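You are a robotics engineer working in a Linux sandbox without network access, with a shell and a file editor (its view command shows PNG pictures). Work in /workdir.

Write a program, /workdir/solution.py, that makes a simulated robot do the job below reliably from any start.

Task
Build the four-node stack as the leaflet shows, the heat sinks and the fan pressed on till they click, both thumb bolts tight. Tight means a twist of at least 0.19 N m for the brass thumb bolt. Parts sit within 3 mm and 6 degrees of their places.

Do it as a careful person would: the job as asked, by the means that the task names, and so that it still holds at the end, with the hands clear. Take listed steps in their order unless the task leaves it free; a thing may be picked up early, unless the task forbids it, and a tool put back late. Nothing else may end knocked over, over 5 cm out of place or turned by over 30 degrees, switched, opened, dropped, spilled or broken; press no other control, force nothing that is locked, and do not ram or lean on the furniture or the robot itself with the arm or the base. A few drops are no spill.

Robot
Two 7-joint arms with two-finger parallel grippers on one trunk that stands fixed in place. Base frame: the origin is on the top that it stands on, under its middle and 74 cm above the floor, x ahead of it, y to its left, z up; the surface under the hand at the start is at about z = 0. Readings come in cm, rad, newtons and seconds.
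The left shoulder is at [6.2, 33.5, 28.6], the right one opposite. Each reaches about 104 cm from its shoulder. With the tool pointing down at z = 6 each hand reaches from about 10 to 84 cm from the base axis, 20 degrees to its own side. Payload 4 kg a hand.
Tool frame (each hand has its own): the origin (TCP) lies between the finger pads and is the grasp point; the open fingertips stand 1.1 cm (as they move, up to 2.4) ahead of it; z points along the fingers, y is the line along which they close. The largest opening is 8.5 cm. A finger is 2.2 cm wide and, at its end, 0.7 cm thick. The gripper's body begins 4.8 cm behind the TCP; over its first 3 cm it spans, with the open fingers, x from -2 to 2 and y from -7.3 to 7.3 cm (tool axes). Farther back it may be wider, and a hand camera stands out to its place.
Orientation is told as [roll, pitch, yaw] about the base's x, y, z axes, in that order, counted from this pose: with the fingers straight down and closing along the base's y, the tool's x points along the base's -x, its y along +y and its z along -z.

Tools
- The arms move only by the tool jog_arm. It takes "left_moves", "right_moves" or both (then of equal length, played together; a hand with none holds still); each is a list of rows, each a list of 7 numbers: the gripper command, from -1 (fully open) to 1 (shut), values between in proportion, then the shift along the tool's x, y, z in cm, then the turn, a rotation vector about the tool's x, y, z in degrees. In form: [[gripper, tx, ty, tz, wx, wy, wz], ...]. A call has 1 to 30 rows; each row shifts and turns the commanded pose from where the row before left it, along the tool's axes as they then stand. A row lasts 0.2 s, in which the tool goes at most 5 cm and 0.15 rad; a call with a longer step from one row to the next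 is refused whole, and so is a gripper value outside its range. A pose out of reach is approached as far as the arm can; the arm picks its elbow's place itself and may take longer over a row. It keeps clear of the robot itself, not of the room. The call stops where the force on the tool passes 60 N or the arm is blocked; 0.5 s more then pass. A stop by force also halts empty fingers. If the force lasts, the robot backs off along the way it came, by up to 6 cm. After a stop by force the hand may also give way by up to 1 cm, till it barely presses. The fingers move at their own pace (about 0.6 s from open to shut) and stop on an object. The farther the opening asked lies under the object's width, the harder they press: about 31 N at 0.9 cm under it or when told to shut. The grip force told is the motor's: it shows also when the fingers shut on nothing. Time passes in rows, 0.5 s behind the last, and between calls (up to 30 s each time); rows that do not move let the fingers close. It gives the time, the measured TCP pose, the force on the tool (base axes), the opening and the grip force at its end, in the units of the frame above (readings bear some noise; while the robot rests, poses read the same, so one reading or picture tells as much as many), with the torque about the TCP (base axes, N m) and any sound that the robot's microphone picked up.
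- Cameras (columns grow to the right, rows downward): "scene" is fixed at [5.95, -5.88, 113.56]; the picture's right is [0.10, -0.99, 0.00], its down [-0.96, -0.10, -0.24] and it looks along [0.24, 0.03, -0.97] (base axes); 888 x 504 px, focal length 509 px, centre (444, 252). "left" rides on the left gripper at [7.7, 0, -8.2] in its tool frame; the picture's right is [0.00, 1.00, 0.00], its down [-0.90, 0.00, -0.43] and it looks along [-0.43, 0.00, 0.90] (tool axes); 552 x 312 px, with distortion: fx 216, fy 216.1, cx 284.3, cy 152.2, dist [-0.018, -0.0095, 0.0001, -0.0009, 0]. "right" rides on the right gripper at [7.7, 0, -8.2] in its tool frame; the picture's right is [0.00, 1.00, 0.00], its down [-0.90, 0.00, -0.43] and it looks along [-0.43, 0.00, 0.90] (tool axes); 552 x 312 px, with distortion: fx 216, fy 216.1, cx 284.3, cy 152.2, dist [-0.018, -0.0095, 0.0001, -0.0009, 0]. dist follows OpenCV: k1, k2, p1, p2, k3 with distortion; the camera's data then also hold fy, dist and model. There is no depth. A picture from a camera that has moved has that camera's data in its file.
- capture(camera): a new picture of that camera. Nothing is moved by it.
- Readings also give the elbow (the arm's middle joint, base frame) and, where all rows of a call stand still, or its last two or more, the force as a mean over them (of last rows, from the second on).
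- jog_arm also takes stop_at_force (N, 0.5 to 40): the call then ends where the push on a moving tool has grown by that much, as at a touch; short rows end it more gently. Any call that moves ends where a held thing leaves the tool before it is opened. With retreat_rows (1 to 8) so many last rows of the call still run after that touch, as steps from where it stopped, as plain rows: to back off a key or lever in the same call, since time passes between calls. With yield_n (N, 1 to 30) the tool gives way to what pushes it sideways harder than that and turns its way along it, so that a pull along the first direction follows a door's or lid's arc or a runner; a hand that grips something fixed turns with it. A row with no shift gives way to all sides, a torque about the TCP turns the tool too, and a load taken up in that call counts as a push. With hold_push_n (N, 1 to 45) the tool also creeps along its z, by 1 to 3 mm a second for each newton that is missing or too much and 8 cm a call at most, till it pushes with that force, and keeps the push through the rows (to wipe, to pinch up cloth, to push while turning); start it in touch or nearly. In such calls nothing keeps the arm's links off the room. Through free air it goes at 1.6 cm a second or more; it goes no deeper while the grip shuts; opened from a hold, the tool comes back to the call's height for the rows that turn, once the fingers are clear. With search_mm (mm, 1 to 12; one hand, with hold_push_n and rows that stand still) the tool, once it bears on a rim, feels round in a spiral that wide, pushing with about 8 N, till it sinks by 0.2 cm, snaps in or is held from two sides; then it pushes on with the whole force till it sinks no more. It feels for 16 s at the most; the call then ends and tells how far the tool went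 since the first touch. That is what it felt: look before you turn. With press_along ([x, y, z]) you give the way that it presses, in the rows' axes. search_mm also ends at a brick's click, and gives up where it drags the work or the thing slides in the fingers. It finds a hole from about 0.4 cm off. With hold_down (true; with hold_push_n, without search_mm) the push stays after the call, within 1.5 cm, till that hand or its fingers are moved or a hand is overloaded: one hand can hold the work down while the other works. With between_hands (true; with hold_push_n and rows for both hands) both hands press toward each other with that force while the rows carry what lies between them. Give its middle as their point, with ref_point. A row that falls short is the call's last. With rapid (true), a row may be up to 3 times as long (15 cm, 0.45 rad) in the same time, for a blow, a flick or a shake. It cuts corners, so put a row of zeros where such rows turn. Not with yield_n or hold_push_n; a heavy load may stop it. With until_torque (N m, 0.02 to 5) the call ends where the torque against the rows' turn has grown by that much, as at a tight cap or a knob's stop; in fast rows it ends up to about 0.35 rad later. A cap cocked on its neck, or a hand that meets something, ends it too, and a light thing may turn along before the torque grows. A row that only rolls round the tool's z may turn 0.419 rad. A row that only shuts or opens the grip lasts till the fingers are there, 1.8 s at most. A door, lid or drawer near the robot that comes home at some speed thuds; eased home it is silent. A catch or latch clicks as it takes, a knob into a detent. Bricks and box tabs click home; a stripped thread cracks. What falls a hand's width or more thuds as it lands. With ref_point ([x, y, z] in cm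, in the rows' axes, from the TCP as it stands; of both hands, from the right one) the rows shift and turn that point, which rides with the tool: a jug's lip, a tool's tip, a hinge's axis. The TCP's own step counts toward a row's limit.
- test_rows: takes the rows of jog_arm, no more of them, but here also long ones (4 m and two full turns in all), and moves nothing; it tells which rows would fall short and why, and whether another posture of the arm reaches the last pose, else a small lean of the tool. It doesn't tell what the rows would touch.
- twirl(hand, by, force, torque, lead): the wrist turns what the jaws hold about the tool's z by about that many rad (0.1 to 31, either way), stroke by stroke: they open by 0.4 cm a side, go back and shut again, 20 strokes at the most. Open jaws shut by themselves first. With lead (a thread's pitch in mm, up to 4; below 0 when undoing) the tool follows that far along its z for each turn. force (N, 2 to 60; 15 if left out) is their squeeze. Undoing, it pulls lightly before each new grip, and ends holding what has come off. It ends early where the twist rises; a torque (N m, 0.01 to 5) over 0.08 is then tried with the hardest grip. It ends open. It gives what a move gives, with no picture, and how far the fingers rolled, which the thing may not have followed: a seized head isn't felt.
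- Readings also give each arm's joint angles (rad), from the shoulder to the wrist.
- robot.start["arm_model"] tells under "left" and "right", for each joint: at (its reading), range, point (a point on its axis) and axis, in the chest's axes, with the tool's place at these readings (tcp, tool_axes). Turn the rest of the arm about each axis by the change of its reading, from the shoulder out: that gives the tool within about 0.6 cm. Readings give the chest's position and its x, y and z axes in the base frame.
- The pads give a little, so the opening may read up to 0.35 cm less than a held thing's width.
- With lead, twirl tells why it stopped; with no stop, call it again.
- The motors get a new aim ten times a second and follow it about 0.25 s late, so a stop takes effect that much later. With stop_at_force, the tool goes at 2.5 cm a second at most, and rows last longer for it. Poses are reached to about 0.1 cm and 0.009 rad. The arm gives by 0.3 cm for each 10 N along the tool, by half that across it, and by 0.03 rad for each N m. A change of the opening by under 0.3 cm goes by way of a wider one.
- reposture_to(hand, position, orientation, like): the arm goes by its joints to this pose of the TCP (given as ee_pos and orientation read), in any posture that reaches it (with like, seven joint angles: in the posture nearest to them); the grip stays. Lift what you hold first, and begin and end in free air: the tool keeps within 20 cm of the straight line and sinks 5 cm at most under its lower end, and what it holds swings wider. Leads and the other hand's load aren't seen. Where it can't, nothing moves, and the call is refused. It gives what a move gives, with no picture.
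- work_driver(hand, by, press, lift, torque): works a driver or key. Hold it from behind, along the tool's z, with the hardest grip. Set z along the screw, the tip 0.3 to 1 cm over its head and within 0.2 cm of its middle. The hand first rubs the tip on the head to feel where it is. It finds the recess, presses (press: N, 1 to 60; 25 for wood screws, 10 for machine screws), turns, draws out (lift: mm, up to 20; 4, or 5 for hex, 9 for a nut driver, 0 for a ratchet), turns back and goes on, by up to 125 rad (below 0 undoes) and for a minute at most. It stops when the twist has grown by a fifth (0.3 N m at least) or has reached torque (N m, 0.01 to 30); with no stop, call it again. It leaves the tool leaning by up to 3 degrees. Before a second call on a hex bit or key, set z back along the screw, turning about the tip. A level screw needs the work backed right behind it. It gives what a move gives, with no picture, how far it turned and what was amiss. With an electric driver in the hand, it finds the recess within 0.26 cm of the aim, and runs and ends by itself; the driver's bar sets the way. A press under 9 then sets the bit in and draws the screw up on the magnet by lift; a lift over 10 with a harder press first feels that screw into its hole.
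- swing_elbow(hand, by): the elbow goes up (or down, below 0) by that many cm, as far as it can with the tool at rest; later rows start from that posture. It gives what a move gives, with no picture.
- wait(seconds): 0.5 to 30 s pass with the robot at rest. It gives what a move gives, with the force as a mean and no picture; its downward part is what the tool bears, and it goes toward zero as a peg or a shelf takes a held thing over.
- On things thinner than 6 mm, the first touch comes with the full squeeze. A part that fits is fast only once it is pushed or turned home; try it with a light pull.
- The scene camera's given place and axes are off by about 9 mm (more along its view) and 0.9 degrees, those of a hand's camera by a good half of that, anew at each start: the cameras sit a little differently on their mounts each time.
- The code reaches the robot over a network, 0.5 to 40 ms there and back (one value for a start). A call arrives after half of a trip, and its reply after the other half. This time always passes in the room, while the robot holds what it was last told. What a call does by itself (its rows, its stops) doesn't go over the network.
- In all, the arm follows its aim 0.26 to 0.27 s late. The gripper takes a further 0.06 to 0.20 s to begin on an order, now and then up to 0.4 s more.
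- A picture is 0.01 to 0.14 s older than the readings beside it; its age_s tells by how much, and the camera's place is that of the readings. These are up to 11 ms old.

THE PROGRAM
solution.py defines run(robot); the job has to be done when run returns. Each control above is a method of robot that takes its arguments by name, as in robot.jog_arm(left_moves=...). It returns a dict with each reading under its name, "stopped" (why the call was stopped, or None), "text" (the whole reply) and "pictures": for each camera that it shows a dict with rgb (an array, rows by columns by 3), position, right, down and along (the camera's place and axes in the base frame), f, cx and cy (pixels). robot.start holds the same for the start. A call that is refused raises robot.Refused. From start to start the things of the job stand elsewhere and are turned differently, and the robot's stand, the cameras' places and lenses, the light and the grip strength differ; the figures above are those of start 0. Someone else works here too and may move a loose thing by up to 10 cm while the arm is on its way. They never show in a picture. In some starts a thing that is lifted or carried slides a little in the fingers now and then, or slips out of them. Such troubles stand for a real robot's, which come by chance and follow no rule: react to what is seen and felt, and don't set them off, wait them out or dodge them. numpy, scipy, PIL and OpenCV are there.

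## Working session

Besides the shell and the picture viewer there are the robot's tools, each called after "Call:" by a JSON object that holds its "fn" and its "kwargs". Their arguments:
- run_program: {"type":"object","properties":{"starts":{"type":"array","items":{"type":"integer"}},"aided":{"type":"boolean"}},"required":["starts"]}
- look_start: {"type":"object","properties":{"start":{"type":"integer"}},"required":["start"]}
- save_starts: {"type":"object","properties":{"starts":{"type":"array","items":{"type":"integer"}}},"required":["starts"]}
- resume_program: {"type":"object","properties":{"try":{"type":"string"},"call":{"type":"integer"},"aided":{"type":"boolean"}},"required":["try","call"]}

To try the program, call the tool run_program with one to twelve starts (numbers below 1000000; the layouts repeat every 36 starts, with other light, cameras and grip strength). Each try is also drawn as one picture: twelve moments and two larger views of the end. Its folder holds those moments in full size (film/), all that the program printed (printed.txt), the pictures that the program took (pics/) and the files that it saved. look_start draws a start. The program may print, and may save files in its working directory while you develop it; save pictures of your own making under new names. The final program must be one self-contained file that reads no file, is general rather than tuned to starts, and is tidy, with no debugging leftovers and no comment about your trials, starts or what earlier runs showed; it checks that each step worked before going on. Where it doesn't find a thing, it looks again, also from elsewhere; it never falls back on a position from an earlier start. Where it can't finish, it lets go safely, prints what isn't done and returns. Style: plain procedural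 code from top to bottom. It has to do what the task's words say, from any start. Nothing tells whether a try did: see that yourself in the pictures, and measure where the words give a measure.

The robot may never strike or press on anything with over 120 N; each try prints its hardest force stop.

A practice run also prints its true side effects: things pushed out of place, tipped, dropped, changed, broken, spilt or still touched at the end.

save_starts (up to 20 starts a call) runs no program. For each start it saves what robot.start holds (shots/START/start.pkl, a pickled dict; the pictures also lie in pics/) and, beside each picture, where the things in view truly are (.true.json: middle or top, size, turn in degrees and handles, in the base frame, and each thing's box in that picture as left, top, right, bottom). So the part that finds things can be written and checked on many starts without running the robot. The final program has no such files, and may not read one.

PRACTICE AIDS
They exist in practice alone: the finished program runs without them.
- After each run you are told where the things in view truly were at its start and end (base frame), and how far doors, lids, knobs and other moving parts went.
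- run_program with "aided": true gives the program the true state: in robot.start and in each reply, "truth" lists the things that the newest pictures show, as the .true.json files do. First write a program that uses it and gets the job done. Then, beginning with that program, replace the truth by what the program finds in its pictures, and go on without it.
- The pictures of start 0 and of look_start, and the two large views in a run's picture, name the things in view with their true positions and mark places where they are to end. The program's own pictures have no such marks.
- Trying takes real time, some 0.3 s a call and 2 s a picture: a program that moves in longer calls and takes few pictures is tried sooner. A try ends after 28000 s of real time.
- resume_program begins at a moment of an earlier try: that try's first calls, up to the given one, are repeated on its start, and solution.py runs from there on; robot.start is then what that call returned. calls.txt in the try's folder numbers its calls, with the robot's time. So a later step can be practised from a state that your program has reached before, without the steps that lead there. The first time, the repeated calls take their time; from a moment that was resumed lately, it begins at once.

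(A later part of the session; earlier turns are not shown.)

```bash
cd /workdir && cat src/40_camera.py src/50_find.py
```

```text
# ---------------------------------------------------------------- pictures

def make_view(hand, picture):
    """A hand camera's picture with its geometry and the pixels that the robot does not cover."""
    given = pose_of(picture["position"], Rotation.from_matrix(
        np.array([picture["right"], picture["down"], picture["along"]]).T).as_matrix())
    offsets = ARMS[hand]["offsets"]
    offsets.append(step_between(given, tool_pose(hand)))
    view = {"hand": hand, "rgb": np.array(picture["rgb"], np.uint8), "given": given,
            "tool": given @ nudge(np.mean(offsets, axis=0)), "opening": float(reading(hand, "opening")),
            "focal": np.array([picture["f"], picture.get("fy", picture["f"])]),
            "centre": np.array([picture["cx"], picture["cy"]]) - 0.5,
            "lens": np.array(picture.get("dist", np.zeros(5)), float), "robot": robot_solids(hand)}
    return view


def camera_pose(view):
    return view["given"] @ ARMS[view["hand"]]["mount"]


def to_pixels(view, local):
    """Pixels of points given in the camera's frame; far outside the picture for those it can't see."""
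    depth = np.maximum(local[..., 2], 1e-3)
    x, y = local[..., 0] / depth, local[..., 1] / depth
    k1, k2, p1, p2, k3 = view["lens"]
    square = np.minimum(x * x + y * y, 2.6)
    scale = 1 + square * (k1 + square * (k2 + square * k3)) + 2 * np.clip(p1 * y + p2 * x, -0.01, 0.01)
    return np.stack([x * scale + p2 * square, y * scale + p1 * square], axis=-1) * view["focal"] + view["centre"]


def project(view, points):
    return to_pixels(view, apply(inverse(camera_pose(view)), points))


def to_rays(view, pixels):
    """Directions of pixels in the camera's frame."""
    flat = ((np.reshape(pixels, (-1, 2)) - view["centre"]) / view["focal"]).reshape(-1, 1, 2)
    return unit(np.c_[cv2.undistortPoints(flat, np.eye(3), view["lens"])[:, 0], np.ones(len(flat))])


def sample(image, pixels, method=cv2.INTER_LINEAR):
    """The image's values at a table of pixels; zero outside of it."""
    return cv2.remap(image, np.clip(pixels, -9, 9999).astype(np.float32), None, method)


def open_pixels(view):
    """1 where the picture shows the bench and not the gripper, an arm or a leaflet."""
    if "open" not in view:
        height, width = view["rgb"].shape[:2]
        grid = np.dstack(np.meshgrid(np.arange(1, width, 3), np.arange(1, height, 3)))
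        camera = camera_pose(view)
        gripper = np.vstack([finger_solids(view["opening"], view["opening"]), gripper_solids(view["opening"])])
        robot = view["robot"].copy()
        robot[:, 15] = np.maximum(robot[:, 15] - 1.8, 0)
        solids = np.vstack([placed(gripper, view["tool"])[0], robot])
        rays = to_rays(view, grid) @ camera[:3, :3].T
        covered = np.isfinite(ray_depths(camera[:3, 3], rays, solids)).any(axis=1)
        for thing in THINGS:
            if "leaflet" in thing["kind"]:
                depth = ray_depths(camera[:3, 3], rays, thing_solids([thing])).min(axis=1)
                covered |= np.isfinite(depth) & (camera[2, 3] + np.minimum(depth, 999) * rays[:, 2] > 2.5)
        mask = cv2.resize((~covered).reshape(grid.shape[:2]).astype(np.uint8), (width, height),
                          interpolation=cv2.INTER_NEAREST)
        view["open"] = cv2.erode(mask, np.ones((5, 5)), borderType=cv2.BORDER_CONSTANT, borderValue=0)
    return view["open"]


def take_view(hand):
    """Lets the arm settle and takes a picture."""
    call("wait", seconds=0.5)
    view, load = make_view(hand, STATE["robot"].capture(camera=hand)["pictures"][hand]), ARMS[hand]["load"]
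    if load:
        load["pose"] = view["tool"] @ load["in hand"]
    return view


def look_at(hand, point, ranges, unlike=(), slant=0.35, facing=(0, 0, 1)):
    """Takes a picture of a point from one of the ranges, `slant` rad off a direction and unlike the views named."""
    camera = inverse(nudge(np.mean(ARMS[hand]["offsets"], axis=0)))
    poses, cost = [], []
    for rank, reach in enumerate(ranges):
        spot = apply(camera, unit(np.array([0, -0.2, 1])) * reach)
        for yaw in range(0, 360, 20):
            for pitch, roll in ((0, 0), (18, 0), (-15, 0), (0, 18), (0, -18), (35, 0), (-30, 0), (15, 32), (15, -32),
                                (50, 0), (-50, 0)):
                rotation = (turn(2, yaw) @ turn(1, pitch) @ turn(0, roll))[:3, :3] @ TOOL_DOWN
                poses.append(pose_of(point - rotation @ spot, rotation))
                cost.append(0.5 * rank + 0.01 * np.hypot(pitch, roll))
    poses = np.array(poses)
    joints, found = postures(hand, poses)
    joints, cameras, cost = joints[0, found], poses[found] @ camera, np.array(cost)[found]
    sights = unit(cameras[:, :3, 3] - point)
    cost += 3 * abs(np.arccos(np.clip(sights @ facing, -1, 1)) - slant) + 0.6 * abs(joints - reading(hand, "joint angles")).max(axis=1)
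    for view in unlike:
        earlier = camera_pose(view)
        cost += 8 * np.maximum(0.55 - np.linalg.norm(sights - unit(earlier[:3, 3] - point), axis=1), 0)
        cost += 1.2 * np.maximum(cameras[:, :3, 0] @ earlier[:3, 0], 0)
    screens = np.vstack([thing_solids(standing()), robot_solids(hand, False)])
    screens = screens[screens[:, 2] + extents(screens)[:, 2] > point[2] + 3]
    for corner in ([2, 0, 1], [-2, 0, 1], [0, 2, 1], [0, -2, 1]):
        cost += hidden(np.tile(point + corner, (len(cost), 1)), cameras[:, :3, 3], screens)
    order = np.argsort(cost)
    for first in range(0, len(order), 40):
        batch = joints[order[first:first + 40]]
        for goal in batch[travel_clearance(hand, batch, False) > 1.8][:2]:
            if travel(hand, goal):
                view, load = take_view(hand), ARMS[hand]["load"]
                view["robot"] = np.vstack([view["robot"], thing_solids([load] if load else [])])
                return view
            if load_lost(hand):
                return None
    return None


def wall_foot(views, axis, lines, along):
    """Of lines across the bench, listed from the wall inward, the one where the wall's warm colour ends."""
    points = np.zeros((len(lines), len(along), 3))
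    points[..., axis], points[..., 1 - axis] = lines[:, None], along
    falls, weights = np.zeros(len(lines) - 8), np.zeros(len(lines) - 8)
    for view in views:
        pixels = project(view, points)
        colour = sample(view["rgb"].astype(np.float32), pixels)
        warmth = (colour[..., 0] - colour[..., 2]) / (colour.sum(axis=2) + 20)
        seen = sample(open_pixels(view), pixels, cv2.INTER_NEAREST) > 0
        seen = seen[:-8] & seen[8:]
        falls += (np.clip(warmth[:-8] - warmth[8:], -0.12, 0.12) * seen).sum(axis=1)
        weights += seen.sum(axis=1)
    fall = np.convolve(falls / (weights + 0.2 * len(along)), np.hanning(11) / 5, "same")
    first = np.argmax(fall > 0.6 * fall.max())
    return lines[4 + first + np.argmax(fall[first:first + 10])]


def find_walls(views):
    """The bench stands in a corner: finds the wall to its right and the one behind it."""
    side = wall_foot(views, 1, np.arange(-115, ARMS["right"]["points"][0, 1] - 5, 0.25), np.arange(10, 65, 0.5))
    STATE["side wall"] = side - 0.4   # the bench's colour ends a little short of the wall
    STATE["back wall"] = wall_foot(views, 0, np.arange(95, 60, -0.25), side + np.arange(1, 18, 0.25))


def survey(spots):
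    """Pictures of the given spots of the bench, each from two sides, by the arm that stands better to it."""
    views = []
    for hand in HANDS[::-1]:
        mine = [np.array([x, y, 0.0]) for x, y, hands in spots if hand in hands]
        first = [look_at(hand, spot, (31, 37, 44)) for spot in mine]
        second = [look_at(hand, spot, (31, 37, 44), [view] if view else [])
                  for spot, view in zip(mine[::-1], first[::-1])]
        views += [view for view in first + second if view]
    return views


def bench_spots(scatter=0.0):
    """Spots that cover the work place, each moved at random by up to `scatter`, with the hand that looks at it."""
    spots = ((60, 12, "right"), (40, 14, "right"), (17, 16, "right"), (36, 38, "right"),
             (22, 48, "left"), (18, 68, "left"), (40, 66, "left"), (57, 74, "left"))
    return [(*[x, STATE["side wall"] + y] + RANDOM.uniform(-scatter, scatter, 2), hand) for x, y, hand in spots]


# ---------------------------------------------------------------- fitting a model to pictures

RESTING = np.array([0.3, 0.3, 1e-4, 1e-5, 1e-5, 0.06])   # how far a pose may be off: flat on a support
LOOSE = np.array([0.3, 0.3, 0.3, 0.1, 0.1, 0.08])        # and tilted or raised in any way
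SINK_TOP = np.array([[[x, y, 1.32] for y in np.linspace(-0.9, 0.9, 37)] for x in np.linspace(-1, 1, 15)])
DRIVE_SIDE = np.array([[x, -0.57, z] for x in np.linspace(-3.2, 3.2, 65) for z in np.linspace(0.2, 2.0, 19)])


def paint_maps(view):
    """Per pixel, how well it suits each paint up to "print", from 0 to 255."""
    if "paints" not in view:
        smooth = cv2.GaussianBlur(view["rgb"].astype(np.float32) + 4, (0, 0), 0.8)
        hue, saturation, value = cv2.split(cv2.cvtColor(smooth, cv2.COLOR_RGB2HSV))
        maps = [np.minimum(2 - 1.5 * abs((hue - middle + 180) % 360 - 180) / tolerance,
                           0.5 + 8 * np.minimum(saturation - least, most - saturation))
                for middle, tolerance, least, most in HUES.values()]
        around = cv2.blur(cv2.dilate(cv2.medianBlur(view["rgb"].max(axis=2), 31), np.ones((41, 41))), (41, 41)) + 4.0
        busy = cv2.GaussianBlur(abs(cv2.Laplacian(value, cv2.CV_32F)), (0, 0), 1.2)
        maps += [2.2 - 4 * value / around, np.minimum(4 * value / around - 2.6, 3.5 - 8 * saturation),
                 np.minimum(4 - 10 * saturation, 8 * value / around - 1), busy / 6]
        view["paints"] = [(255 * np.clip(one, 0, 1)).astype(np.uint8) for one in maps]
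    return view["paints"]


def in_sight(view, points, solids):
    """Whether the picture shows each point."""
    eye = camera_pose(view)[:3, 3]
    seen = sample(open_pixels(view), project(view, points)[None], cv2.INTER_NEAREST)[0] > 0
    size = extents(solids)
    between = ((solids[:, :3] + size > np.minimum(points.min(axis=0), eye))
               & (solids[:, :3] - size < np.maximum(points.max(axis=0), eye))).all(axis=1)
    seen[seen] = ~hidden(points[seen], eye, solids[between])
    return seen


def exposure(kind, pose, view, screens):
    """What share of a thing's edges lies in a picture and behind none of the screens."""
    return in_sight(view, apply(pose, MODELS[kind]["edges"][:60, :3]), screens).mean()


def edge_marks(view, kind, pose, screens, reach, most):
    """Searches a picture across a model's edges, `reach` pixels to each side.

    Gives per edge point its place, the pixels it moves across the edge per cm, and the offsets
    and strengths of the clearest changes of colour there.
    """
    edges = MODELS[kind]["edges"][:most]
    points, directions = apply(pose, edges[:, :3]), edges[:, 3:6] @ pose[:3, :3].T
    sideways = np.cross(directions, unit(points - camera_pose(view)[:3, 3]))
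    points += edges[:, 6:] * unit(sideways)
    seen = in_sight(view, points, np.vstack([placed(MODELS[kind]["solids"], pose)[0], screens]))
    seen &= np.linalg.norm(sideways, axis=1) > 0.25
    if not seen.any():
        return np.zeros((0, 16))
    points, directions = points[seen], directions[seen]
    pixels = project(view, points)
    rates = (project(view, points[:, None] + 0.01 * np.eye(3)) - pixels[:, None]) / 0.01
    along = unit(np.einsum("ni,nij->nj", directions, rates))
    across = along[:, ::-1] * [1, -1]
    offsets = np.arange(-reach - 1, reach + 1.1, 0.5)
    lines = pixels[:, None] + across[:, None] * offsets[:, None]
    image = view["rgb"].astype(np.float32)
    colours = sum(sample(image, lines + side * along[:, None]) for side in (-1.2, 0, 1.2)) / 3
    slopes = np.linalg.norm(colours[:, 3:] - colours[:, :-3], axis=2)
    slopes *= sample(open_pixels(view), lines[:, 2:-1], cv2.INTER_NEAREST)
    strengths = slopes / (slopes + 8 + 0.1 * colours[:, 2:-1].mean(axis=2))
    strengths *= np.sqrt(slopes / (cv2.dilate(slopes, np.ones((1, 11))) + 1e-3))
    before, at, after = slopes[:, :-2], slopes[:, 1:-1], slopes[:, 2:]
    strengths = strengths[:, 1:-1] * ((at > before) & (at >= after))
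    places = offsets[2:-3] + 0.25 + np.clip(0.25 * (after - before) / np.maximum(2 * at - before - after, 1e-3), -1, 1)
    best = np.argsort(-strengths, axis=1)[:, :5]
    return np.c_[points, np.einsum("nij,nj->ni", rates, across), np.take_along_axis(places, best, 1),
                 np.take_along_axis(strengths, best, 1)]


def mark_rates(marks, frame):
    """How many pixels each edge point moves for a shift and a turn in the axes of a frame."""
    pulls = marks[:, 3:6] @ frame[:3, :3]
    return np.c_[pulls, np.cross(apply(inverse(frame), marks[:, :3]), pulls)]


def mark_votes(marks, moves, width):
    return marks[:, 11:] * np.exp(-0.5 * ((marks[:, 6:11] - moves[..., None]) / width) ** 2)


def settle(marks, rates, steps, spread, widths):
    """Draws each trial step toward the marks near it, and gives the one that then fits best."""
    for width in widths:
        votes = mark_votes(marks, steps @ rates.T, width)
        votes /= (votes.sum(axis=2, keepdims=True) + 0.4) * (3 * width) ** 2
        normal = (rates.T * votes.sum(axis=2)[:, None]) @ rates + np.diag(spread ** -2.0)
        steps = np.linalg.solve(normal, ((votes * marks[:, 6:11]).sum(axis=2) @ rates)[..., None])[..., 0]
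    return steps[np.argmax(mark_votes(marks, steps @ rates.T, widths[-1]).max(axis=2).sum(axis=1))]


def middle(kind, pose):
    return apply(pose, MODELS[kind]["hull"][-1, :3])


def paint_match(kind, pose, views, screens):
    """How well the model's faces have their paints in the pictures, from 0 to 1."""
    faces = MODELS[kind]["faces"][:250]
    points, paints = apply(pose, faces[:, :3]), faces[:, 3].astype(int)
    solids = np.vstack([placed(MODELS[kind]["solids"], pose)[0], screens])
    sums, counts = np.zeros(len(PAINTS)), np.zeros(len(PAINTS))
    for view in views:
        seen, pixels = in_sight(view, points, solids), project(view, points)
        for paint in np.unique(paints[seen]):
            values = sample(paint_maps(view)[paint], pixels[None, seen & (paints == paint)]) / 255
            sums[paint] += values.sum()
            counts[paint] += values.size
    return np.mean(sums[counts > 0] / counts[counts > 0]) if counts.any() else 0.0


def drive_sides(pose, views, screens):
    """Per picture of a drive's side: its brightness cell by cell, the cells that show, and a weight."""
    sides = []
    for view in views:
        for side in twins("drive", pose):
            eye, points = apply(inverse(side), camera_pose(view)[:3, 3]) - [0, -0.55, 1.1], apply(side, DRIVE_SIDE)
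            seen = in_sight(view, points, screens)
            if eye[1] < 0 and seen.mean() > 0.3:
                brightness = sample(view["rgb"].astype(np.float32), project(view, points)[None])[0].mean(axis=1)
                sides.append((np.log(brightness + 8), seen, -eye[1] / (eye @ eye) * view["focal"][0] * seen.mean()))
    return sides


def correlation(values, pattern):
    return np.mean((values - values.mean()) * (pattern - pattern.mean())) / np.hypot(values.std(), 0.1) / (pattern.std() + 1e-6)


def label_match(pose, views, screens):
    """How clearly a drive's sides show a dark label; its bare metal mirrors whatever colour is around."""
    bare = (abs(DRIVE_SIDE[:, 0]) > 2.2) | (abs(DRIVE_SIDE[:, 2] - 1.1) > 0.52)
    matches = [(correlation(values[seen], bare[seen]), weight) for values, seen, weight in drive_sides(pose, views, screens)]
    matches, weights = zip((0.55, 0.5), *matches)
    return 1.3 * np.average(matches, weights=weights)


def fit(kind, pose, views, screens, spread=RESTING, frame=None, rounds=(30, 1)):
    """Refines a pose until the model's edges lie on those of the pictures; gives it with a score from 0 to 1.

    `spread` tells how far off it may be, as a shift and a turn in the axes of `frame`.
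    """
    frame = shift(*middle(kind, pose)) if frame is None else frame
    support = 0.0
    for trials in rounds:
        reach, most, widths = (10, 900 // max(len(views), 1), (2, 1.5, 1.2, 1, 0.8, 0.8)) if trials > 1 else (4, 600, (0.9, 0.7, 0.6))
        marks = np.vstack([np.zeros((0, 16))] + [edge_marks(view, kind, pose, screens, reach, most) for view in views])
        if len(marks) < 15:
            return pose, 0.0
        rates = mark_rates(marks, frame)
        steps = RANDOM.normal(0, spread, (trials, 6)) * np.linspace(0, 1.4, trials)[:, None]
        step = settle(marks, rates, steps, spread, widths)
        pose = frame @ nudge(step) @ inverse(frame) @ pose
        on, before, after = mark_votes(marks, rates @ step + [[0], [-2.2], [2.2]], 0.7).max(axis=2).sum(axis=1)
        support = (on - 0.4 * (before + after)) / (len(marks) + 10)
    if kind == "drive":
        return pose, support * label_match(pose, views, screens)
    return pose, support * (0.2 + 0.8 * paint_match(kind, pose, views, screens))


def nearest_views(views, point, count=5):
    """The closest pictures that show a point."""
    showing = [view for view in views if sample(open_pixels(view), project(view, [[point]]), cv2.INTER_NEAREST)[0, 0]]
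    return sorted(showing, key=lambda view: np.linalg.norm(camera_pose(view)[:3, 3] - point))[:count]


def calibrate_by_parts(things, views):
    """Refines both cameras' mounts together with the places of parts that lie flat on the bench."""
    for widths in ((2.5, 2, 1.5, 1, 1), (1, 0.8, 0.6, 0.6)):
        marks, rates = [], []
        for i, thing in enumerate(things):
            screens = thing_solids(standing(thing), "solids")
            for view in nearest_views(views, thing["pose"][:3, 3], 12):
                marks.append(edge_marks(view, thing["kind"], thing["pose"], screens, 6, 400))
                rates.append(np.zeros((len(marks[-1]), 2 + len(things), 6)))
                rates[-1][:, HANDS.index(view["hand"])] = -mark_rates(marks[-1], camera_pose(view))
                rates[-1][:, 2 + i] = mark_rates(marks[-1], thing["pose"])
        spread = np.r_[np.tile([0.3, 0.3, 0.6, 0.01, 0.01, 0.01], 2), np.tile(RESTING, len(things))]
        steps = settle(np.vstack(marks), np.vstack(rates).reshape(-1, len(spread)), 0 * spread[None], spread, widths)
        steps = steps.reshape(-1, 6)
        for hand, step in zip(HANDS, steps):
            ARMS[hand]["mount"] = ARMS[hand]["mount"] @ nudge(step)
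        for thing, step in zip(things, steps[2:]):
            thing["pose"] = thing["pose"] @ nudge(step)
        LOG("mount change", *[np.r_[s[:3], np.degrees(s[3:])] for s in steps[:2]])  #DEV


# ---------------------------------------------------------------- searching the bench

CELL = np.array([0.25, 0.25, 0.4])
BEARINGS = 8


def evidence(views, low, high):
    """Sweeps level planes through a box and averages what the pictures show at each cell.

    The maps hold, per level, the edges of each bearing followed by the paints.
    """
    xs, ys, zs = [np.arange(a, b + 0.01, step) for a, b, step in zip(low, high, CELL)]
    angles = 2 * np.pi * np.arange(BEARINGS) / BEARINGS
    sums = np.zeros((len(zs), len(xs), len(ys), 3 + PAINTS.index("print")), np.float32)
    weights = np.full((len(zs), len(xs), len(ys), 1), 0.05, np.float32)
    for view in views:
        eye = camera_pose(view)[:3, 3]
        image = cv2.GaussianBlur(np.sqrt(view["rgb"].astype(np.float32) + 10), (0, 0), 28 / max(eye[2] - low[2], 10))
        paints = np.dstack(paint_maps(view))
        for level, z in enumerate(zs):
            points = np.stack(np.meshgrid(xs, ys, z, indexing="ij"), axis=-1)[:, :, 0]
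            pixels = project(view, points)
            sight = points - eye
            weight = cv2.erode(sample(open_pixels(view), pixels, cv2.INTER_NEAREST), np.ones((3, 3)))
            weight = (weight * 900.0 * max(eye[2] - z, 0) / np.einsum("ijk,ijk->ij", sight, sight) ** 1.5).astype(np.float32)
            plane = sample(image, pixels)
            dx, dy = cv2.Sobel(plane, cv2.CV_32F, 0, 1), cv2.Sobel(plane, cv2.CV_32F, 1, 0)
            xx, yy, xy = [cv2.transform(product, np.ones((1, 3))) for product in (dx * dx, dy * dy, dx * dy)]
            scale = 255 * weight / (xx + yy + 5 * np.sqrt(xx + yy) + 1e-3)
            sums[level, :, :, :2] += np.dstack([(yy - xx) * scale, -2 * xy * scale])
            sums[level, :, :, 2:] += sample(paints, pixels, cv2.INTER_NEAREST) * weight[..., None]
            weights[level] += weight[..., None]
    maps = np.moveaxis(sums / weights, 3, 0)
    edges = [np.cos(angle) * maps[0] + np.sin(angle) * maps[1] for angle in angles]
    return {"low": np.array(low, float), "maps": np.array(edges + list(maps[2:]), np.int16)}


def twins(kind, pose):
    """All poses in which a thing looks the same as in this one."""
    return [pose @ turn(2, yaw) for yaw in range(0, 360, MODELS[kind]["period"])]


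def same_pose(kind, first, second, apart, degrees):
    near = np.linalg.norm(middle(kind, first) - middle(kind, second)) < apart
    return near and alike(twins(kind, first), second, np.inf, degrees).any()


def overlaps(kind, pose, solids, depth):
    return clearance(placed(MODELS[kind]["solids"], pose), solids, 0.0)[0] < -depth


def template(kind, rest, top):
    """A resting model's level edges and faces that show from above: points, bearings, paints and weights."""
    model = MODELS[kind]
    edges, faces = model["edges"][:500], model["faces"][:300]
    points = apply(rest, np.vstack([edges[:, :3], faces[:, :3]]))
    directions, solids = edges[:, 3:6] @ rest[:3, :3].T, placed(model["solids"], rest)[0]
    points[:len(edges)] += edges[:, 6:] * np.cross(directions, [0, 0, 1])
    shown = np.mean([~hidden(points, points + [12 * np.cos(a), 12 * np.sin(a), 30], solids) for a in range(6)], axis=0)
    shown *= points[:, 2] < top
    level = abs(directions[:, 2]) < 0.92
    chosen = np.flatnonzero(level & (shown[:len(edges)] > 0.3))[:int(4.5 * np.sqrt(len(edges)))]
    rows = [np.c_[points[chosen], np.arctan2(directions[chosen, 1], directions[chosen, 0]), 0 * chosen - 1,
                  shown[chosen] / shown[chosen].sum()]]
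    paints = np.unique(faces[:, 3])
    for paint in paints:
        mine = np.flatnonzero((faces[:, 3] == paint) & (shown[len(edges):] > 0.6))[:24]
        rows += [np.r_[points[len(edges) + i], 0, paint, 0.4 / len(paints) / len(mine)] for i in mine]
    return np.vstack(rows)


def proposals(kind, field, rests, yaws, count, screens, rises=1):
    """The poses of a model that suit the evidence best, over resting poses, yaws, places and `rises` levels."""
    maps, found = field["maps"], []
    levels, rows, columns = maps.shape[1:]
    for rest in rests:
        marks = template(kind, rest, field["low"][2] + levels * CELL[2])
        margin = int(np.linalg.norm(marks[:, :2], axis=1).max() / CELL[0]) + 2
        for yaw in yaws:
            cells = np.round((apply(turn(2, yaw), marks[:, :3]) - [0, 0, field["low"][2]]) / CELL).astype(int)
            bearings = np.round((marks[:, 3] + np.radians(yaw)) / np.pi * BEARINGS) % BEARINGS
            channels = np.where(marks[:, 4] < 0, bearings, BEARINGS + marks[:, 4]).astype(int)
            total = np.zeros((rises, rows + 2 * margin, columns + 2 * margin), np.float32)
            for (i, j, k), channel, weight in zip(cells.tolist(), channels, marks[:, 5].astype(np.float32)):
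                if 0 <= k < levels:
                    layers = maps[channel, k:k + rises]
                    total[:len(layers), margin - i:margin - i + rows, margin - j:margin - j + columns] += weight * layers
            best = total.max(axis=0)
            peaks = np.argwhere((best == cv2.dilate(best, np.ones((7, 7)))) & (best > 0.3 * best.max()))
            for i, j in peaks[np.argsort(-best[tuple(peaks.T)])[:count]]:
                place = np.array([i - margin, j - margin, total[:, i, j].argmax()]) * CELL + [*field["low"][:2], 0]
                found.append((best[i, j], shift(*place) @ turn(2, yaw) @ rest))
    poses, known = [], [middle(kind, thing["pose"]) for thing in of_kind(kind) if ORDER.count(kind) > 1]
    for _, pose in sorted(found, key=lambda entry: -entry[0]):
        if any(np.linalg.norm(middle(kind, pose) - spot) < 2 for spot in known):
            continue
        if not any(same_pose(kind, pose, kept, 1.2, 20) for kept in poses) and not overlaps(kind, pose, screens, 0.7):
            poses.append(pose)
            if len(poses) == count:
                break
    return poses
```

```bash
cd /workdir && cat src/60_plan.py
```

```text
# ---------------------------------------------------------------- choosing grasps

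PICK_GAP, RELEASE_GAP = 0.8, 0.45   # how much wider than a part the fingers open
USUAL_RISE = 5.0                    # from this height the hand comes straight down
NO_WAY = 30                         # the cost of what can't be done
MOST_SKEW = {"heat sink": (45, 10, 0.8), "drive": (30, 35, 0), "bolt": (0, 0, 0)}   # yaw, roll (degrees) and slide
LEANS = (0, -10, 10, -20, 20, -32, 32, -45, 45, -56, 56)


def grasps_on(kind, frame, width, length, top, floors, cost, slides=(0,), leans=LEANS):
    """Grasps on two faces that lie `width` apart along a frame's y, with the fingers down to one of the `floors`."""
    pad = np.array([[x, 0, finger_reach(width) - z] for x in spaced(-1.1, 1.1, 0.2) for z in spaced(0, 2.4, 0.06)])
    parts = np.vstack([finger_solids(width + 0.1, width + PICK_GAP), hand_solids(width + PICK_GAP)])
    grasps = []
    for (rank, floor), slide, lean, flip in product(enumerate(floors), slides, leans, (0, 180)):
        dip = 1.1 * np.sin(np.radians(lean))
        tool = shift(slide - dip, 0, floor + abs(dip)) @ turn(1, lean) @ pose_of([0, 0, finger_reach(width)], TOOL_DOWN)
        touching, pose = apply(tool, pad), frame @ tool @ turn(2, flip)
        share = np.mean((abs(touching[:, 0]) < length / 2) & (touching[:, 2] < top))
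        if share > 0.06 and clearance(placed(parts, pose), MODELS[kind]["solids"])[0] > 0:
            grasps.append({"pose": pose, "width": width, "cost": cost + 0.6 * rank + 0.3 * abs(slide) + 0.1 / share})
    return grasps


def tumbling_grasps(kind, axes):
    """Slanting grasps over each edge of a block, whose fingers stay clear of the bench on both faces opposite."""
    centre, half = MODELS[kind]["hull"][0, :3], MODELS[kind]["hull"][0, 12:15]
    grasps = []
    for frame in Rotation.create_group("O").as_matrix().round():
        long, wide, high = abs(frame).T @ half
        for lean in (33, 45, 57) if frame[axes, 1].any() else ():
            way = turn(1, lean)[:3, 2]
            tip = np.minimum(0.8 * way, np.array([long, 9, high]) - 0.17 - 1.1 * way[::-1])
            pose = pose_of(centre, frame) @ shift(*tip) @ turn(1, lean) @ shift(0, 0, -finger_reach(2 * wide))
            grasps.append({"pose": pose, "width": 2 * wide, "cost": 1.5})
    return grasps


def build_grasps():
    straight, crosswise, from_below = np.eye(4), turn(2, 90), turn(0, 180)
    deck = grasps_on(DECKS[0], shift(0, 3.9, 0), 1.8, 7.8, 1.2, [0.45], 0, (0, -2, 2))
    for (x, y), side, way in product(BOLT_HOLES, (-1, 1), (straight, crosswise)):
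        deck += grasps_on(DECKS[0], shift(side * x, y, 0) @ way, 1.5, 1.5, 2.8, [0.6, 1.35], 3)
    grasps = {kind: deck for kind in DECKS}
    grasps["board"] = (grasps_on("board", shift(3.0, 0.05, 0), 5.2, 1.5, 1.5, [0.35], 0, (0, -0.4, 0.4))
                       + grasps_on("board", shift(0.3, 0, 0), 5.6, 7, 0.16, [-0.08], 1.5, (0, -1.2), [0])
                       + grasps_on("board", shift(3.4, 0, 0) @ crosswise, 1.9, 5, 1.6, [0.35, 0.8], 0.8, (0, -1, 1))
                       + grasps_on("board", shift(2.6, 0, 0) @ from_below, 5.6, 3, 0, [-0.9], 1.5))
    grasps["drive"] = (grasps_on("drive", straight, 1.1, 7, 2.2, [1.1, 1.45], 0, (0, -2, 2))
                       + grasps_on("drive", crosswise, 7, 1.1, 2.2, [0.2, 1.1], 1.5, (0, -1.15, 1.15)))
    grasps["heat sink"] = (grasps_on("heat sink", crosswise, 2.8, 2.2, 1.3, [0.45, 0.15], 0)
                           + grasps_on("heat sink", straight, 2.2, 2.8, 1.3, [0.45, 0.15], 0.4))
    grasps["roof"] = sum((grasps_on("roof", way, 5.68, 5.68, 1.1, [0.43], 0) for way in (straight, crosswise)), [])
    for y in (-3.65, 3.65):
        grasps["roof"] += grasps_on("roof", shift(0, y, 0) @ from_below, 3.1, 4, 0, [-0.8], 1.5, (0, -0.5, 0.5))
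    grasps["fan"] = grasps_on("fan", straight, 5, 5, 2, [1.0], 0, (0, -1.2, 1.2))
    grasps["bolt"] = grasps_on("bolt", straight, KNOB_WIDTH, 2.2, KNOB_TOP, [KNOB_BOTTOM - 0.3], 0, (0, -0.45, 0.45),
                               (*LEANS, -70, 70, -86, 86))
    for kind, some in grasps.items():
        MODELS[kind]["grasps"] = [dict(grasp, pose=twin @ grasp["pose"]) for twin in twins(kind, straight) for grasp in some]
    for kind, axes in (("drive", [0]), ("heat sink", [0, 1, 2]), ("fan", [0, 1])):
        MODELS[kind]["grasps"] += tumbling_grasps(kind, axes)
    for side in (-90, 90):
        MODELS["drive"]["grasps"] += grasps_on("drive", shift(0, 0, 1.1) @ turn(0, side), 2.2, 7, 0.55, [-0.4], 1, (0, -2, 2))


def lifted(tools, height, slant=0.0):
    """Tool poses raised as steeply as the fingers can slide off what lies between them, or aslant the way they lean."""
    raised = np.array(tools)
    closing, way = raised[..., :3, 1], [0, 0, 1] - slant * unit(raised[..., :3, 2] * [1, 1, 0])
    raised[..., :3, 3] += height * unit(np.cross(closing, np.cross(way, closing)))
    return raised


def points_down(tools):
    return (tools[..., 2, 2] < -0.3) & (abs(tools[..., 2, 1]) < 0.65)


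def tool_margins(hand, tools, spans, rise, others, slant=0.0):
    """The free space beside the fingers and around the hand on the way down to each tool pose.

    `spans` holds for each the narrowest and the widest opening.
    """
    knobs = [solids_of([np.tile(middle("bolt", one["pose"]), 2)], radius=1.25) for one in others if one["kind"] == "bolt"]
    room = np.vstack([thing_solids(others, "solids"), *knobs, wall_solids(), robot_solids(hand, False)])
    spans, near, far = np.broadcast_to(spans, (len(tools), 2)), np.zeros(len(tools)), np.zeros(len(tools))
    for span in np.unique(spans, axis=0):
        mine = (spans == span).all(axis=1)
        down, low, halfway, up = [lifted(tools[mine], height, slant) for height in (0, 2, rise / 2, rise)]
        fingers, body = finger_solids(*span), hand_solids(span[1])
        near[mine] = np.min([clearance(placed(fingers, poses), room, 0.4) for poses in (down, low)], axis=0)
        near[mine] -= clearance(placed(fingers, down), bench_solids(-0.15)) < 0
        far[mine] = np.min([clearance(placed(body, poses), np.vstack([room, bench_solids()]), 2.0)
                            for poses in (down, halfway, up)], axis=0)
    return near, far


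def grasp_costs(hand, tools, spans, rise, others, slant=0.0):
    """What it costs to come down to each tool pose (infinite if blocked or out of reach), and the postures above."""
    costs, starts = np.full(len(tools), np.inf), np.zeros((len(tools), 7))
    usable = np.flatnonzero(points_down(tools))
    joints, found = postures(hand, *[lifted(tools[usable], height, slant) for height in (rise, rise / 2, -0.4)])
    usable, joints = usable[found], joints[:, found]
    near, far = tool_margins(hand, tools[usable], np.broadcast_to(spans, (len(tools), 2))[usable], rise, others, slant)
    lean = np.degrees(np.arccos(np.minimum(-tools[usable, 2, 2], 1)))
    slack = (ARMS[hand]["limits"] - abs(joints)).min(axis=(0, 2))
    cost = 12 * (0.4 - near) ** 2 + 0.8 * (2.0 - far) + (lean / 42) ** 2 + 3 * np.maximum(0.3 - slack, 0) + abs(joints[0, :, 2])
    costs[usable], starts[usable] = np.where((near > 0.03) & (far > 0.3), cost, np.inf), joints[0]
    return costs, starts


def rise_of(kind, pose):
    """How high above this pose a part is clear of what it sits in."""
    if kind != "bolt" or pose[2, 2] < 0.9:
        return USUAL_RISE
    return ROD_LENGTH + 1.7 if np.linalg.norm(pose[:2, 3] - STACK[0]["pose"][:2, 3]) < 7.4 else 6.0


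def miss_costs(tools):
    """Tool poses like those that have failed before are tried later."""
    return sum(0.8 * alike(tools, missed, 3, 180) + 2 * alike(tools, missed, 1, 12) for missed in MISSES)


def cheapest(plans):
    return min(plans, key=lambda plan: plan["cost"], default={"cost": NO_WAY})


def overhangs(thing):
    """The solids of the leaflets and of the stack's plates that stand over a thing."""
    kind, pose = thing["kind"], thing["pose"]
    higher = of_kind("leaflet") + [one for one in STACK if one["pose"][2, 3] > middle(kind, pose)[2]]
    solids = thing_solids(higher, "solids")
    column = np.vstack(placed(MODELS[kind]["hull"], [shift(0, 0, height) @ pose for height in range(1, 25)]))
    return solids[clearance(solids[:, None], column) < 1]


def snags(thing, tools, slant, solids):
    """For each tool pose, whether the thing would catch on the solids as it is lifted."""
    poses, room = np.tile(thing["pose"], (len(tools), 1, 1)), []
    for height in np.linspace(0, USUAL_RISE, 8):
        poses[:, :3, 3] = thing["pose"][:3, 3] + (lifted(tools, height, slant) - tools)[:, :3, 3]
        room.append(clearance(placed(MODELS[thing["kind"]]["solids"], poses), solids, 0.2))
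    return np.min(room, axis=0) < room[0] - 0.12


def plan_picks(thing, askew=0):
    """The ways to grasp a thing and lift it, the cheapest first.

    In `askew` more random tries the hand comes turned and tilted, and the squeeze brings the thing in line.
    """
    kind, others = thing["kind"], standing(thing)
    above = [shift(0, 0, height) @ thing["pose"] for height in (0.7, 1.5, 2.5)]
    loose = [one for one in others if "grasps" in MODELS[one["kind"]] and not one["seated"]]
    grasps = [grasp for grasp in MODELS[kind]["grasps"] if points_down(thing["pose"] @ grasp["pose"])]
    if not grasps or clearance(placed(MODELS[kind]["solids"], above), thing_solids(loose, "solids")).min() < -0.15:
        return []
    skews = RANDOM.uniform(-1, 1, (askew, 3)) * (RANDOM.random((askew, 3)) < [0.8, 0.5, 0.5])
    skews = np.r_[np.zeros((len(grasps), 3)), skews * MOST_SKEW.get(kind, (30, 10, 0))]
    yaws, rolls, slides = *np.radians(skews[:, :2]).T, skews[:, 2]
    grasps += [grasps[i] for i in RANDOM.integers(len(grasps), size=askew)]
    poses, widths, own = [np.array([grasp[key] for grasp in grasps]) for key in ("pose", "width", "cost")]
    openings, picks = widths + PICK_GAP + np.ceil(12 * abs(np.sin(yaws)) + 5 * abs(rolls)) / 5, thing["pose"] @ poses
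    level = unit(np.cross(picks[:, :3, 1], [0, 0, 1]))
    tips = picks[:, :3, 3] + 2 * picks[:, :3, 2] + np.outer(abs(rolls), [0, 0, 0.3]) + slides[:, None] * level
    picks[:, :3, :3] = turns(2, yaws) @ Rotation.from_rotvec(rolls[:, None] * level).as_matrix() @ picks[:, :3, :3]
    picks[:, :3, 3] = tips - 2 * picks[:, :3, 2]
    plans, overhead = [], overhangs(thing)
    for hand, slant in product(HANDS, (0, 1, 3) if len(overhead) else (0,)):
        costs, starts = grasp_costs(hand, picks, np.c_[widths, openings], rise_of(kind, thing["pose"]), others, slant)
        costs += own + miss_costs(picks) + 3 * abs(yaws) + 6 * abs(rolls) + (2 + 6 * abs(yaws)) * abs(slides) + slant / 2
        usable = np.flatnonzero(np.isfinite(costs) & (openings < 8.5))
        plans += [{"thing": thing, "hand": hand, "grasp": grasps[i], "tool": picks[i], "opening": openings[i],
                   "slant": slant, "posture": starts[i], "cost": costs[i]}
                  for i in usable[~snags(thing, picks[usable], slant, overhead)]]
    return sorted(plans, key=lambda plan: plan["cost"])


def plan_move(picks, goals, job):
    """Extends ways to pick a thing up into the best ways to carry it to one of the goal poses."""
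    plans = []
    for hand in HANDS:
        mine = {id(pick["grasp"]): pick for pick in picks[::-1] if pick["hand"] == hand}
        mine = sorted(mine.values(), key=lambda pick: pick["cost"])
        if not mine or not len(goals):
            continue
        thing = mine[0]["thing"]
        tools = goals @ np.array([pick["grasp"]["pose"] for pick in mine])[:, None]
        pairs = np.argwhere(points_down(tools))[:1200]
        widths, costs, starts = map(np.array, zip(*[(pick["grasp"]["width"], pick["cost"], pick["posture"]) for pick in mine]))
        release, ends = grasp_costs(hand, tools[tuple(pairs.T)], widths[pairs[:, :1]] + [0, RELEASE_GAP],
                                    rise_of(thing["kind"], goals[0]), standing(thing))
        costs = costs[pairs[:, 0]] + release + 0.1 * abs(ends - starts[pairs[:, 0]]).max(axis=1)
        for i in np.argsort(costs)[:min(np.isfinite(costs).sum(), 5)]:
            plans.append(dict(mine[pairs[i, 0]], job=job, goal=goals[pairs[i, 1]], arrival=ends[i], cost=costs[i]))
    return plans


def attitudes(kind):
    """The ways to put a part down: upright, then on a side or so tilted that it sinks upright, then upside down."""
    if kind == "bolt":
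        return [twins(kind, np.eye(4)), twins(kind, turn(0, 86))]
    tilts = (-90, 90) if kind in (*SMALL_PARTS, "fan") else (-62, -35, 35, 62)
    return [[np.eye(4)], [turn(axis, tilt) for axis in range(2 - (kind == "drive")) for tilt in tilts], [turn(0, 180)]]


def free_places(thing, ways):
    """Poses on bare spots of the bench, or for an upright bolt in its holder, where a thing can be put down."""
    kind, side = thing["kind"], STATE["side wall"]
    if kind == "bolt" and ways[0][2, 2] > 0.9:
        holes = [holder["pose"] @ shift(x, 0, HOLDER_FLOOR) for holder in of_kind("holder") for x in (-2.5, 2.5)]
        holes = [hole for hole in holes if all(one is thing or distance(hole, one["pose"]) > 1 for one in of_kind(kind))]
        return np.reshape([hole @ way for hole in holes for way in ways], (-1, 4, 4))
    room = np.vstack([thing_solids(standing(thing)), wall_solids(), robot_solids("left", False)])
    rests = [laid(kind, way) for way in ways]
    poses = np.array([shift(x, y, 0) @ turn(2, yaw) @ rests[i % len(rests)] for i, (x, y, yaw) in
                      enumerate(RANDOM.uniform([10, side + 8, 0], [STATE["back wall"] - 24, side + 82, 360], (3000, 3)))])
    space = clearance(placed(MODELS[kind]["hull"], poses), room, 3.0)
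    cramped = sum(np.maximum(apart - np.linalg.norm(poses[:, :2, 3] - centre[:2], axis=1), 0)
                  for centre, apart in ((ARMS["right"]["points"][0], 28), (STACK[0]["pose"][:, 3], 22)))
    best = np.argsort(0.075 * cramped - space + 9 * (space < 0.5), kind="stable")[:100]
    return poses[best[space[best] > 0.5]]


def supposing(thing, pose, judge):
    """What `judge` says of a thing if it lay in another pose."""
    here, thing["pose"] = thing["pose"], pose
    verdict = judge(thing)
    thing["pose"] = here
    return verdict


def move_cost(thing, goals):
    return cheapest(plan_move(plan_picks(thing), goals, "detour"))["cost"] if len(goals) else 0


def plan_detour(thing, onward=()):
    """Ways to put a thing down on a free spot, upright if that can be done, from which it can be carried onward."""
    picks, plans = plan_picks(thing, 4000), []
    for stage, ways in enumerate(attitudes(thing["kind"]) if picks else []):
        goals = free_places(thing, ways)
        for plan in plan_move(picks, goals, "detour"):
            plan["cost"] += 2 + 4 * stage + supposing(thing, plan["goal"], lambda one: move_cost(one, onward))
            plans.append(plan)
        if cheapest(plans)["cost"] < 14 + 6 * stage:
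            break
        onward = goals if len(goals) else onward
    return plans


def pick_cost(thing):
    return cheapest(plan_picks(thing, 600))["cost"]


def pushing_tools(spot, heading, choices):
    """Poses of the shut fingers behind a spot; each choice holds two leans, a twist, and how far back and aside."""
    along, across, twist = np.radians(choices[:, :3]).T
    rotations = turns(2, np.radians(heading)) @ turns(1, along) @ turns(0, across) @ turns(2, twist) @ TOOL_DOWN
    tools = np.tile(np.eye(4), (len(choices), 1, 1))
    tools[:, :3, :3], tools[:, :3, 3] = rotations, spot - choices[:, 3:] @ turn(2, heading)[:3, :2].T
    tools[:, 2, 3] += abs(rotations[:, 2]) @ [1.1, 0.8, 0]
    return tools @ shift(0, 0, -finger_reach(0))


def best_pushing_tools(hand, thing, spot, heading, length):
    """Narrows random pushing poses down to those with the most room, and gives them with their strokes."""
    low, high = np.array([[-55, -45, -180, 1.0, -0.8], [55, 45, 180, 2.6, 0.8]])
    choices, way = RANDOM.uniform(low, high, (240, 5)), turn(2, heading)[:3, 0]
    for scatter in 0.1 * 0.7 ** np.arange(7):
        tools, strokes = pushing_tools(spot, heading, choices), np.outer(length + choices[:, 3] - 0.9, way)
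        ends = np.array([shift(*stroke) for stroke in strokes]) @ tools
        margins = [tool_margins(hand, poses, (0, 0), USUAL_RISE, others)
                   for poses, others in ((tools, standing()), ((tools + ends) / 2, standing(thing)), (ends, standing(thing)))]
        near, far = np.min(margins, axis=0)
        merit = np.minimum(4 * near, far) - 2 * ~postures(hand, tools, ends)[1]
        skew = 0.4 * abs(np.sin(np.radians(2 * choices[:, 2]))) + np.hypot(*choices[:, :2].T) / 150 + choices[:, 4] ** 2
        order = np.argsort(skew - merit - (merit > 0.3))[:10]
        if merit.max() < 0.3 - 20 * scatter or merit[order].min() > 1.5:
            break
        choices = np.clip(np.repeat(choices[order], 10, axis=0) + RANDOM.normal(0, scatter, (100, 5)) * (high - low), low, high)
    order = order[merit[order] > 0.25]
    return tools[order], strokes[order]


def plan_push(thing, lengths, onward):
    """Ways to shove a thing over the bench with shut fingers; `onward` tells what it costs to go on from there."""
    kind, here = thing["kind"], thing["pose"]
    hull = placed(MODELS[kind]["hull"], here)[0, -1:]
    room = np.vstack([thing_solids(standing(thing), "solids"), wall_solids(), robot_solids("left", False)])
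    plans = []
    for heading in range(0, 360, 10):
        way = turn(2, heading)[:3, 0]
        spot = hull[0, :3] + ray_depths(hull[0, :3], way[None], hull)[0, 0] * way - [0, 0, extents(hull)[0, 2] - 0.15]
        squareness = abs(way @ axes_of(hull[0])).max()
        own = 4 + squareness * np.sqrt(1.0001 - squareness ** 2) * np.linalg.norm(hull[0, 12:15])
        own += 6 * max(-way @ thing.get("shoved", way), 0)
        runs = np.arange(0, max(lengths) + 0.1, 0.5)
        space = clearance(placed(MODELS[kind]["hull"], [shift(*way * run + [0, 0, 0.1]) @ here for run in runs]), room, 0.5)
        free, some = [length for length in lengths if space[runs <= length].min() > space[0] - 0.05], []
        for hand in HANDS:
            for length in free:
                tools, strokes = best_pushing_tools(hand, thing, spot, heading, length)
                costs, starts = grasp_costs(hand, tools, (0, 0), USUAL_RISE, standing())
                if not np.isfinite(costs).any():
                    break
                some += [{"job": "push", "thing": thing, "hand": hand, "tool": tool, "opening": 0, "posture": start,
                          "stroke": stroke, "length": length, "cost": cost}
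                         for tool, stroke, start, cost in zip(tools, strokes, starts, costs + own + miss_costs(tools))]
        later = {length: supposing(thing, shift(*way * length) @ here, onward) + 0.15 * length for length in free if some}
        for plan in some:
            plan["cost"] += min(cost + 5 * (length > plan["length"]) for length, cost in later.items() if length >= plan["length"])
            plan["goal"] = shift(*way * plan["length"]) @ here  #DEV
        plans += [plan for plan in some if np.isfinite(plan["cost"])]
    return plans


def plan_strokes(hole, others):
    """Clockwise strokes with which a hand can turn the bolt in a hole, straight from above."""
    grasp = pose_of([0, 0, KNOB_BOTTOM + 0.1 + finger_reach(KNOB_WIDTH)], TOOL_DOWN)
    tools = np.array([shift(*hole[:3, 3]) @ turn(2, -yaw) @ grasp for yaw in range(0, 510, 10)])
    plans = []
    for hand in HANDS:
        costs, joints = grasp_costs(hand, tools, (KNOB_WIDTH, KNOB_WIDTH + 1.0), 4.0, others)
        for first in range(36):
            for last in range(first + 1, first + 16):
                if np.isinf(costs[[first, last]]).any() or abs(joints[last] - joints[last - 1]).max() > 0.25:
                    break
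                plans.append({"hand": hand, "tool": tools[first], "posture": joints[first], "angle": 10 * (last - first),
                              "cost": costs[first:last + 1].max() + 30 / (last - first)})
    return [plan for plan in plans if plan["angle"] >= 40]


def stroke_cost(base):
    """What it will cost to tighten both bolts of a stack built on this base."""
    height = BASE_HEIGHT + len(DECKS) * DECK_HEIGHT + 1.0 - ROD_LENGTH
    return sum(cheapest(plan_strokes(base["pose"] @ shift(*hole, height), of_kind("leaflet")))["cost"] for hole in BOLT_HOLES)


def seat_of(kind):
    """The seated part on which the next part of a kind goes, and its pose on that part."""
    deck = next((thing for thing in STACK[::-1] if thing["kind"] in DECKS), STACK[0])
    latest = {thing["kind"]: thing for thing in STACK}
    if kind == "board":
        return deck, shift(0, -1.7, 0.8)
    if kind == "drive":
        return deck, shift(0, 3.9, 0.3)
    if kind == "heat sink":
        return latest["board"], shift(-1.2, 0, 0.34)
    if kind == "fan":
        return latest["roof"], shift(0, 0, 0.3)
    if kind == "bolt":
        first_taken = "bolt" in latest and step_between(latest["roof"]["pose"], latest["bolt"]["pose"])[0] < 0
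        return latest["roof"], shift(*BOLT_HOLES[int(first_taken)], 1.0 - ROD_LENGTH + THREAD_LENGTH)
    return deck, shift(0, 0, BASE_HEIGHT if deck is STACK[0] else DECK_HEIGHT)


def seat_pose(kind):
    support, offset = seat_of(kind)
    return support["pose"] @ offset


def plan_parts(things, kind):
    """Ways to bring parts of a kind nearer to their seat (straight there, by a free spot or by a push) and others aside."""
    seats = [seat_pose(kind)[None] if thing["kind"] == kind else () for thing in things]
    plans = [plan for thing, seat in zip(things, seats) for plan in plan_move(plan_picks(thing), seat, "seat")]
    if cheapest(plans)["cost"] > 4.5:
        plans += [plan for thing, seat in zip(things, seats) for plan in plan_detour(thing, seat)]
    if cheapest(plans)["cost"] > 11:
        plans += [plan for thing in things if rise_of(thing["kind"], thing["pose"]) == USUAL_RISE and pick_cost(thing) > 9
                  for plan in plan_push(thing, (1.5, 3, 5, 8, 12), pick_cost)]
    return plans


def next_plans(kind):
    """Ways to get on: with what lies astray on the stack, else with a part of a kind, else with what is in its way."""
    loose = [thing for thing in THINGS if thing["kind"] in ORDER and not thing["seated"]]
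    column = solids_of(block(0, 0, 12.6, 11, BASE_HEIGHT, 30), STACK[0]["pose"])
    strays = [thing for thing in loose if overlaps(thing["kind"], thing["pose"], column, 0) and thing.get("misses", 0) < 4]
    wanted = [thing for thing in loose if thing["kind"] == kind]
    plans = plan_parts(strays, kind)
    if cheapest(plans)["cost"] >= NO_WAY:
        plans += plan_parts(wanted, kind)
    if cheapest(plans)["cost"] >= NO_WAY:
        covers = [thing for thing in loose if thing["kind"] == "board" and thing["pose"][2, 3] > 0.3 and not wanted]
        neighbours = [thing for thing in loose if thing["kind"] not in (kind, "bolt")
                      and any(distance(thing["pose"], one["pose"]) < 10 for one in wanted)]
        plans += [plan for thing in covers + neighbours for plan in plan_detour(thing)]
    return plans
```

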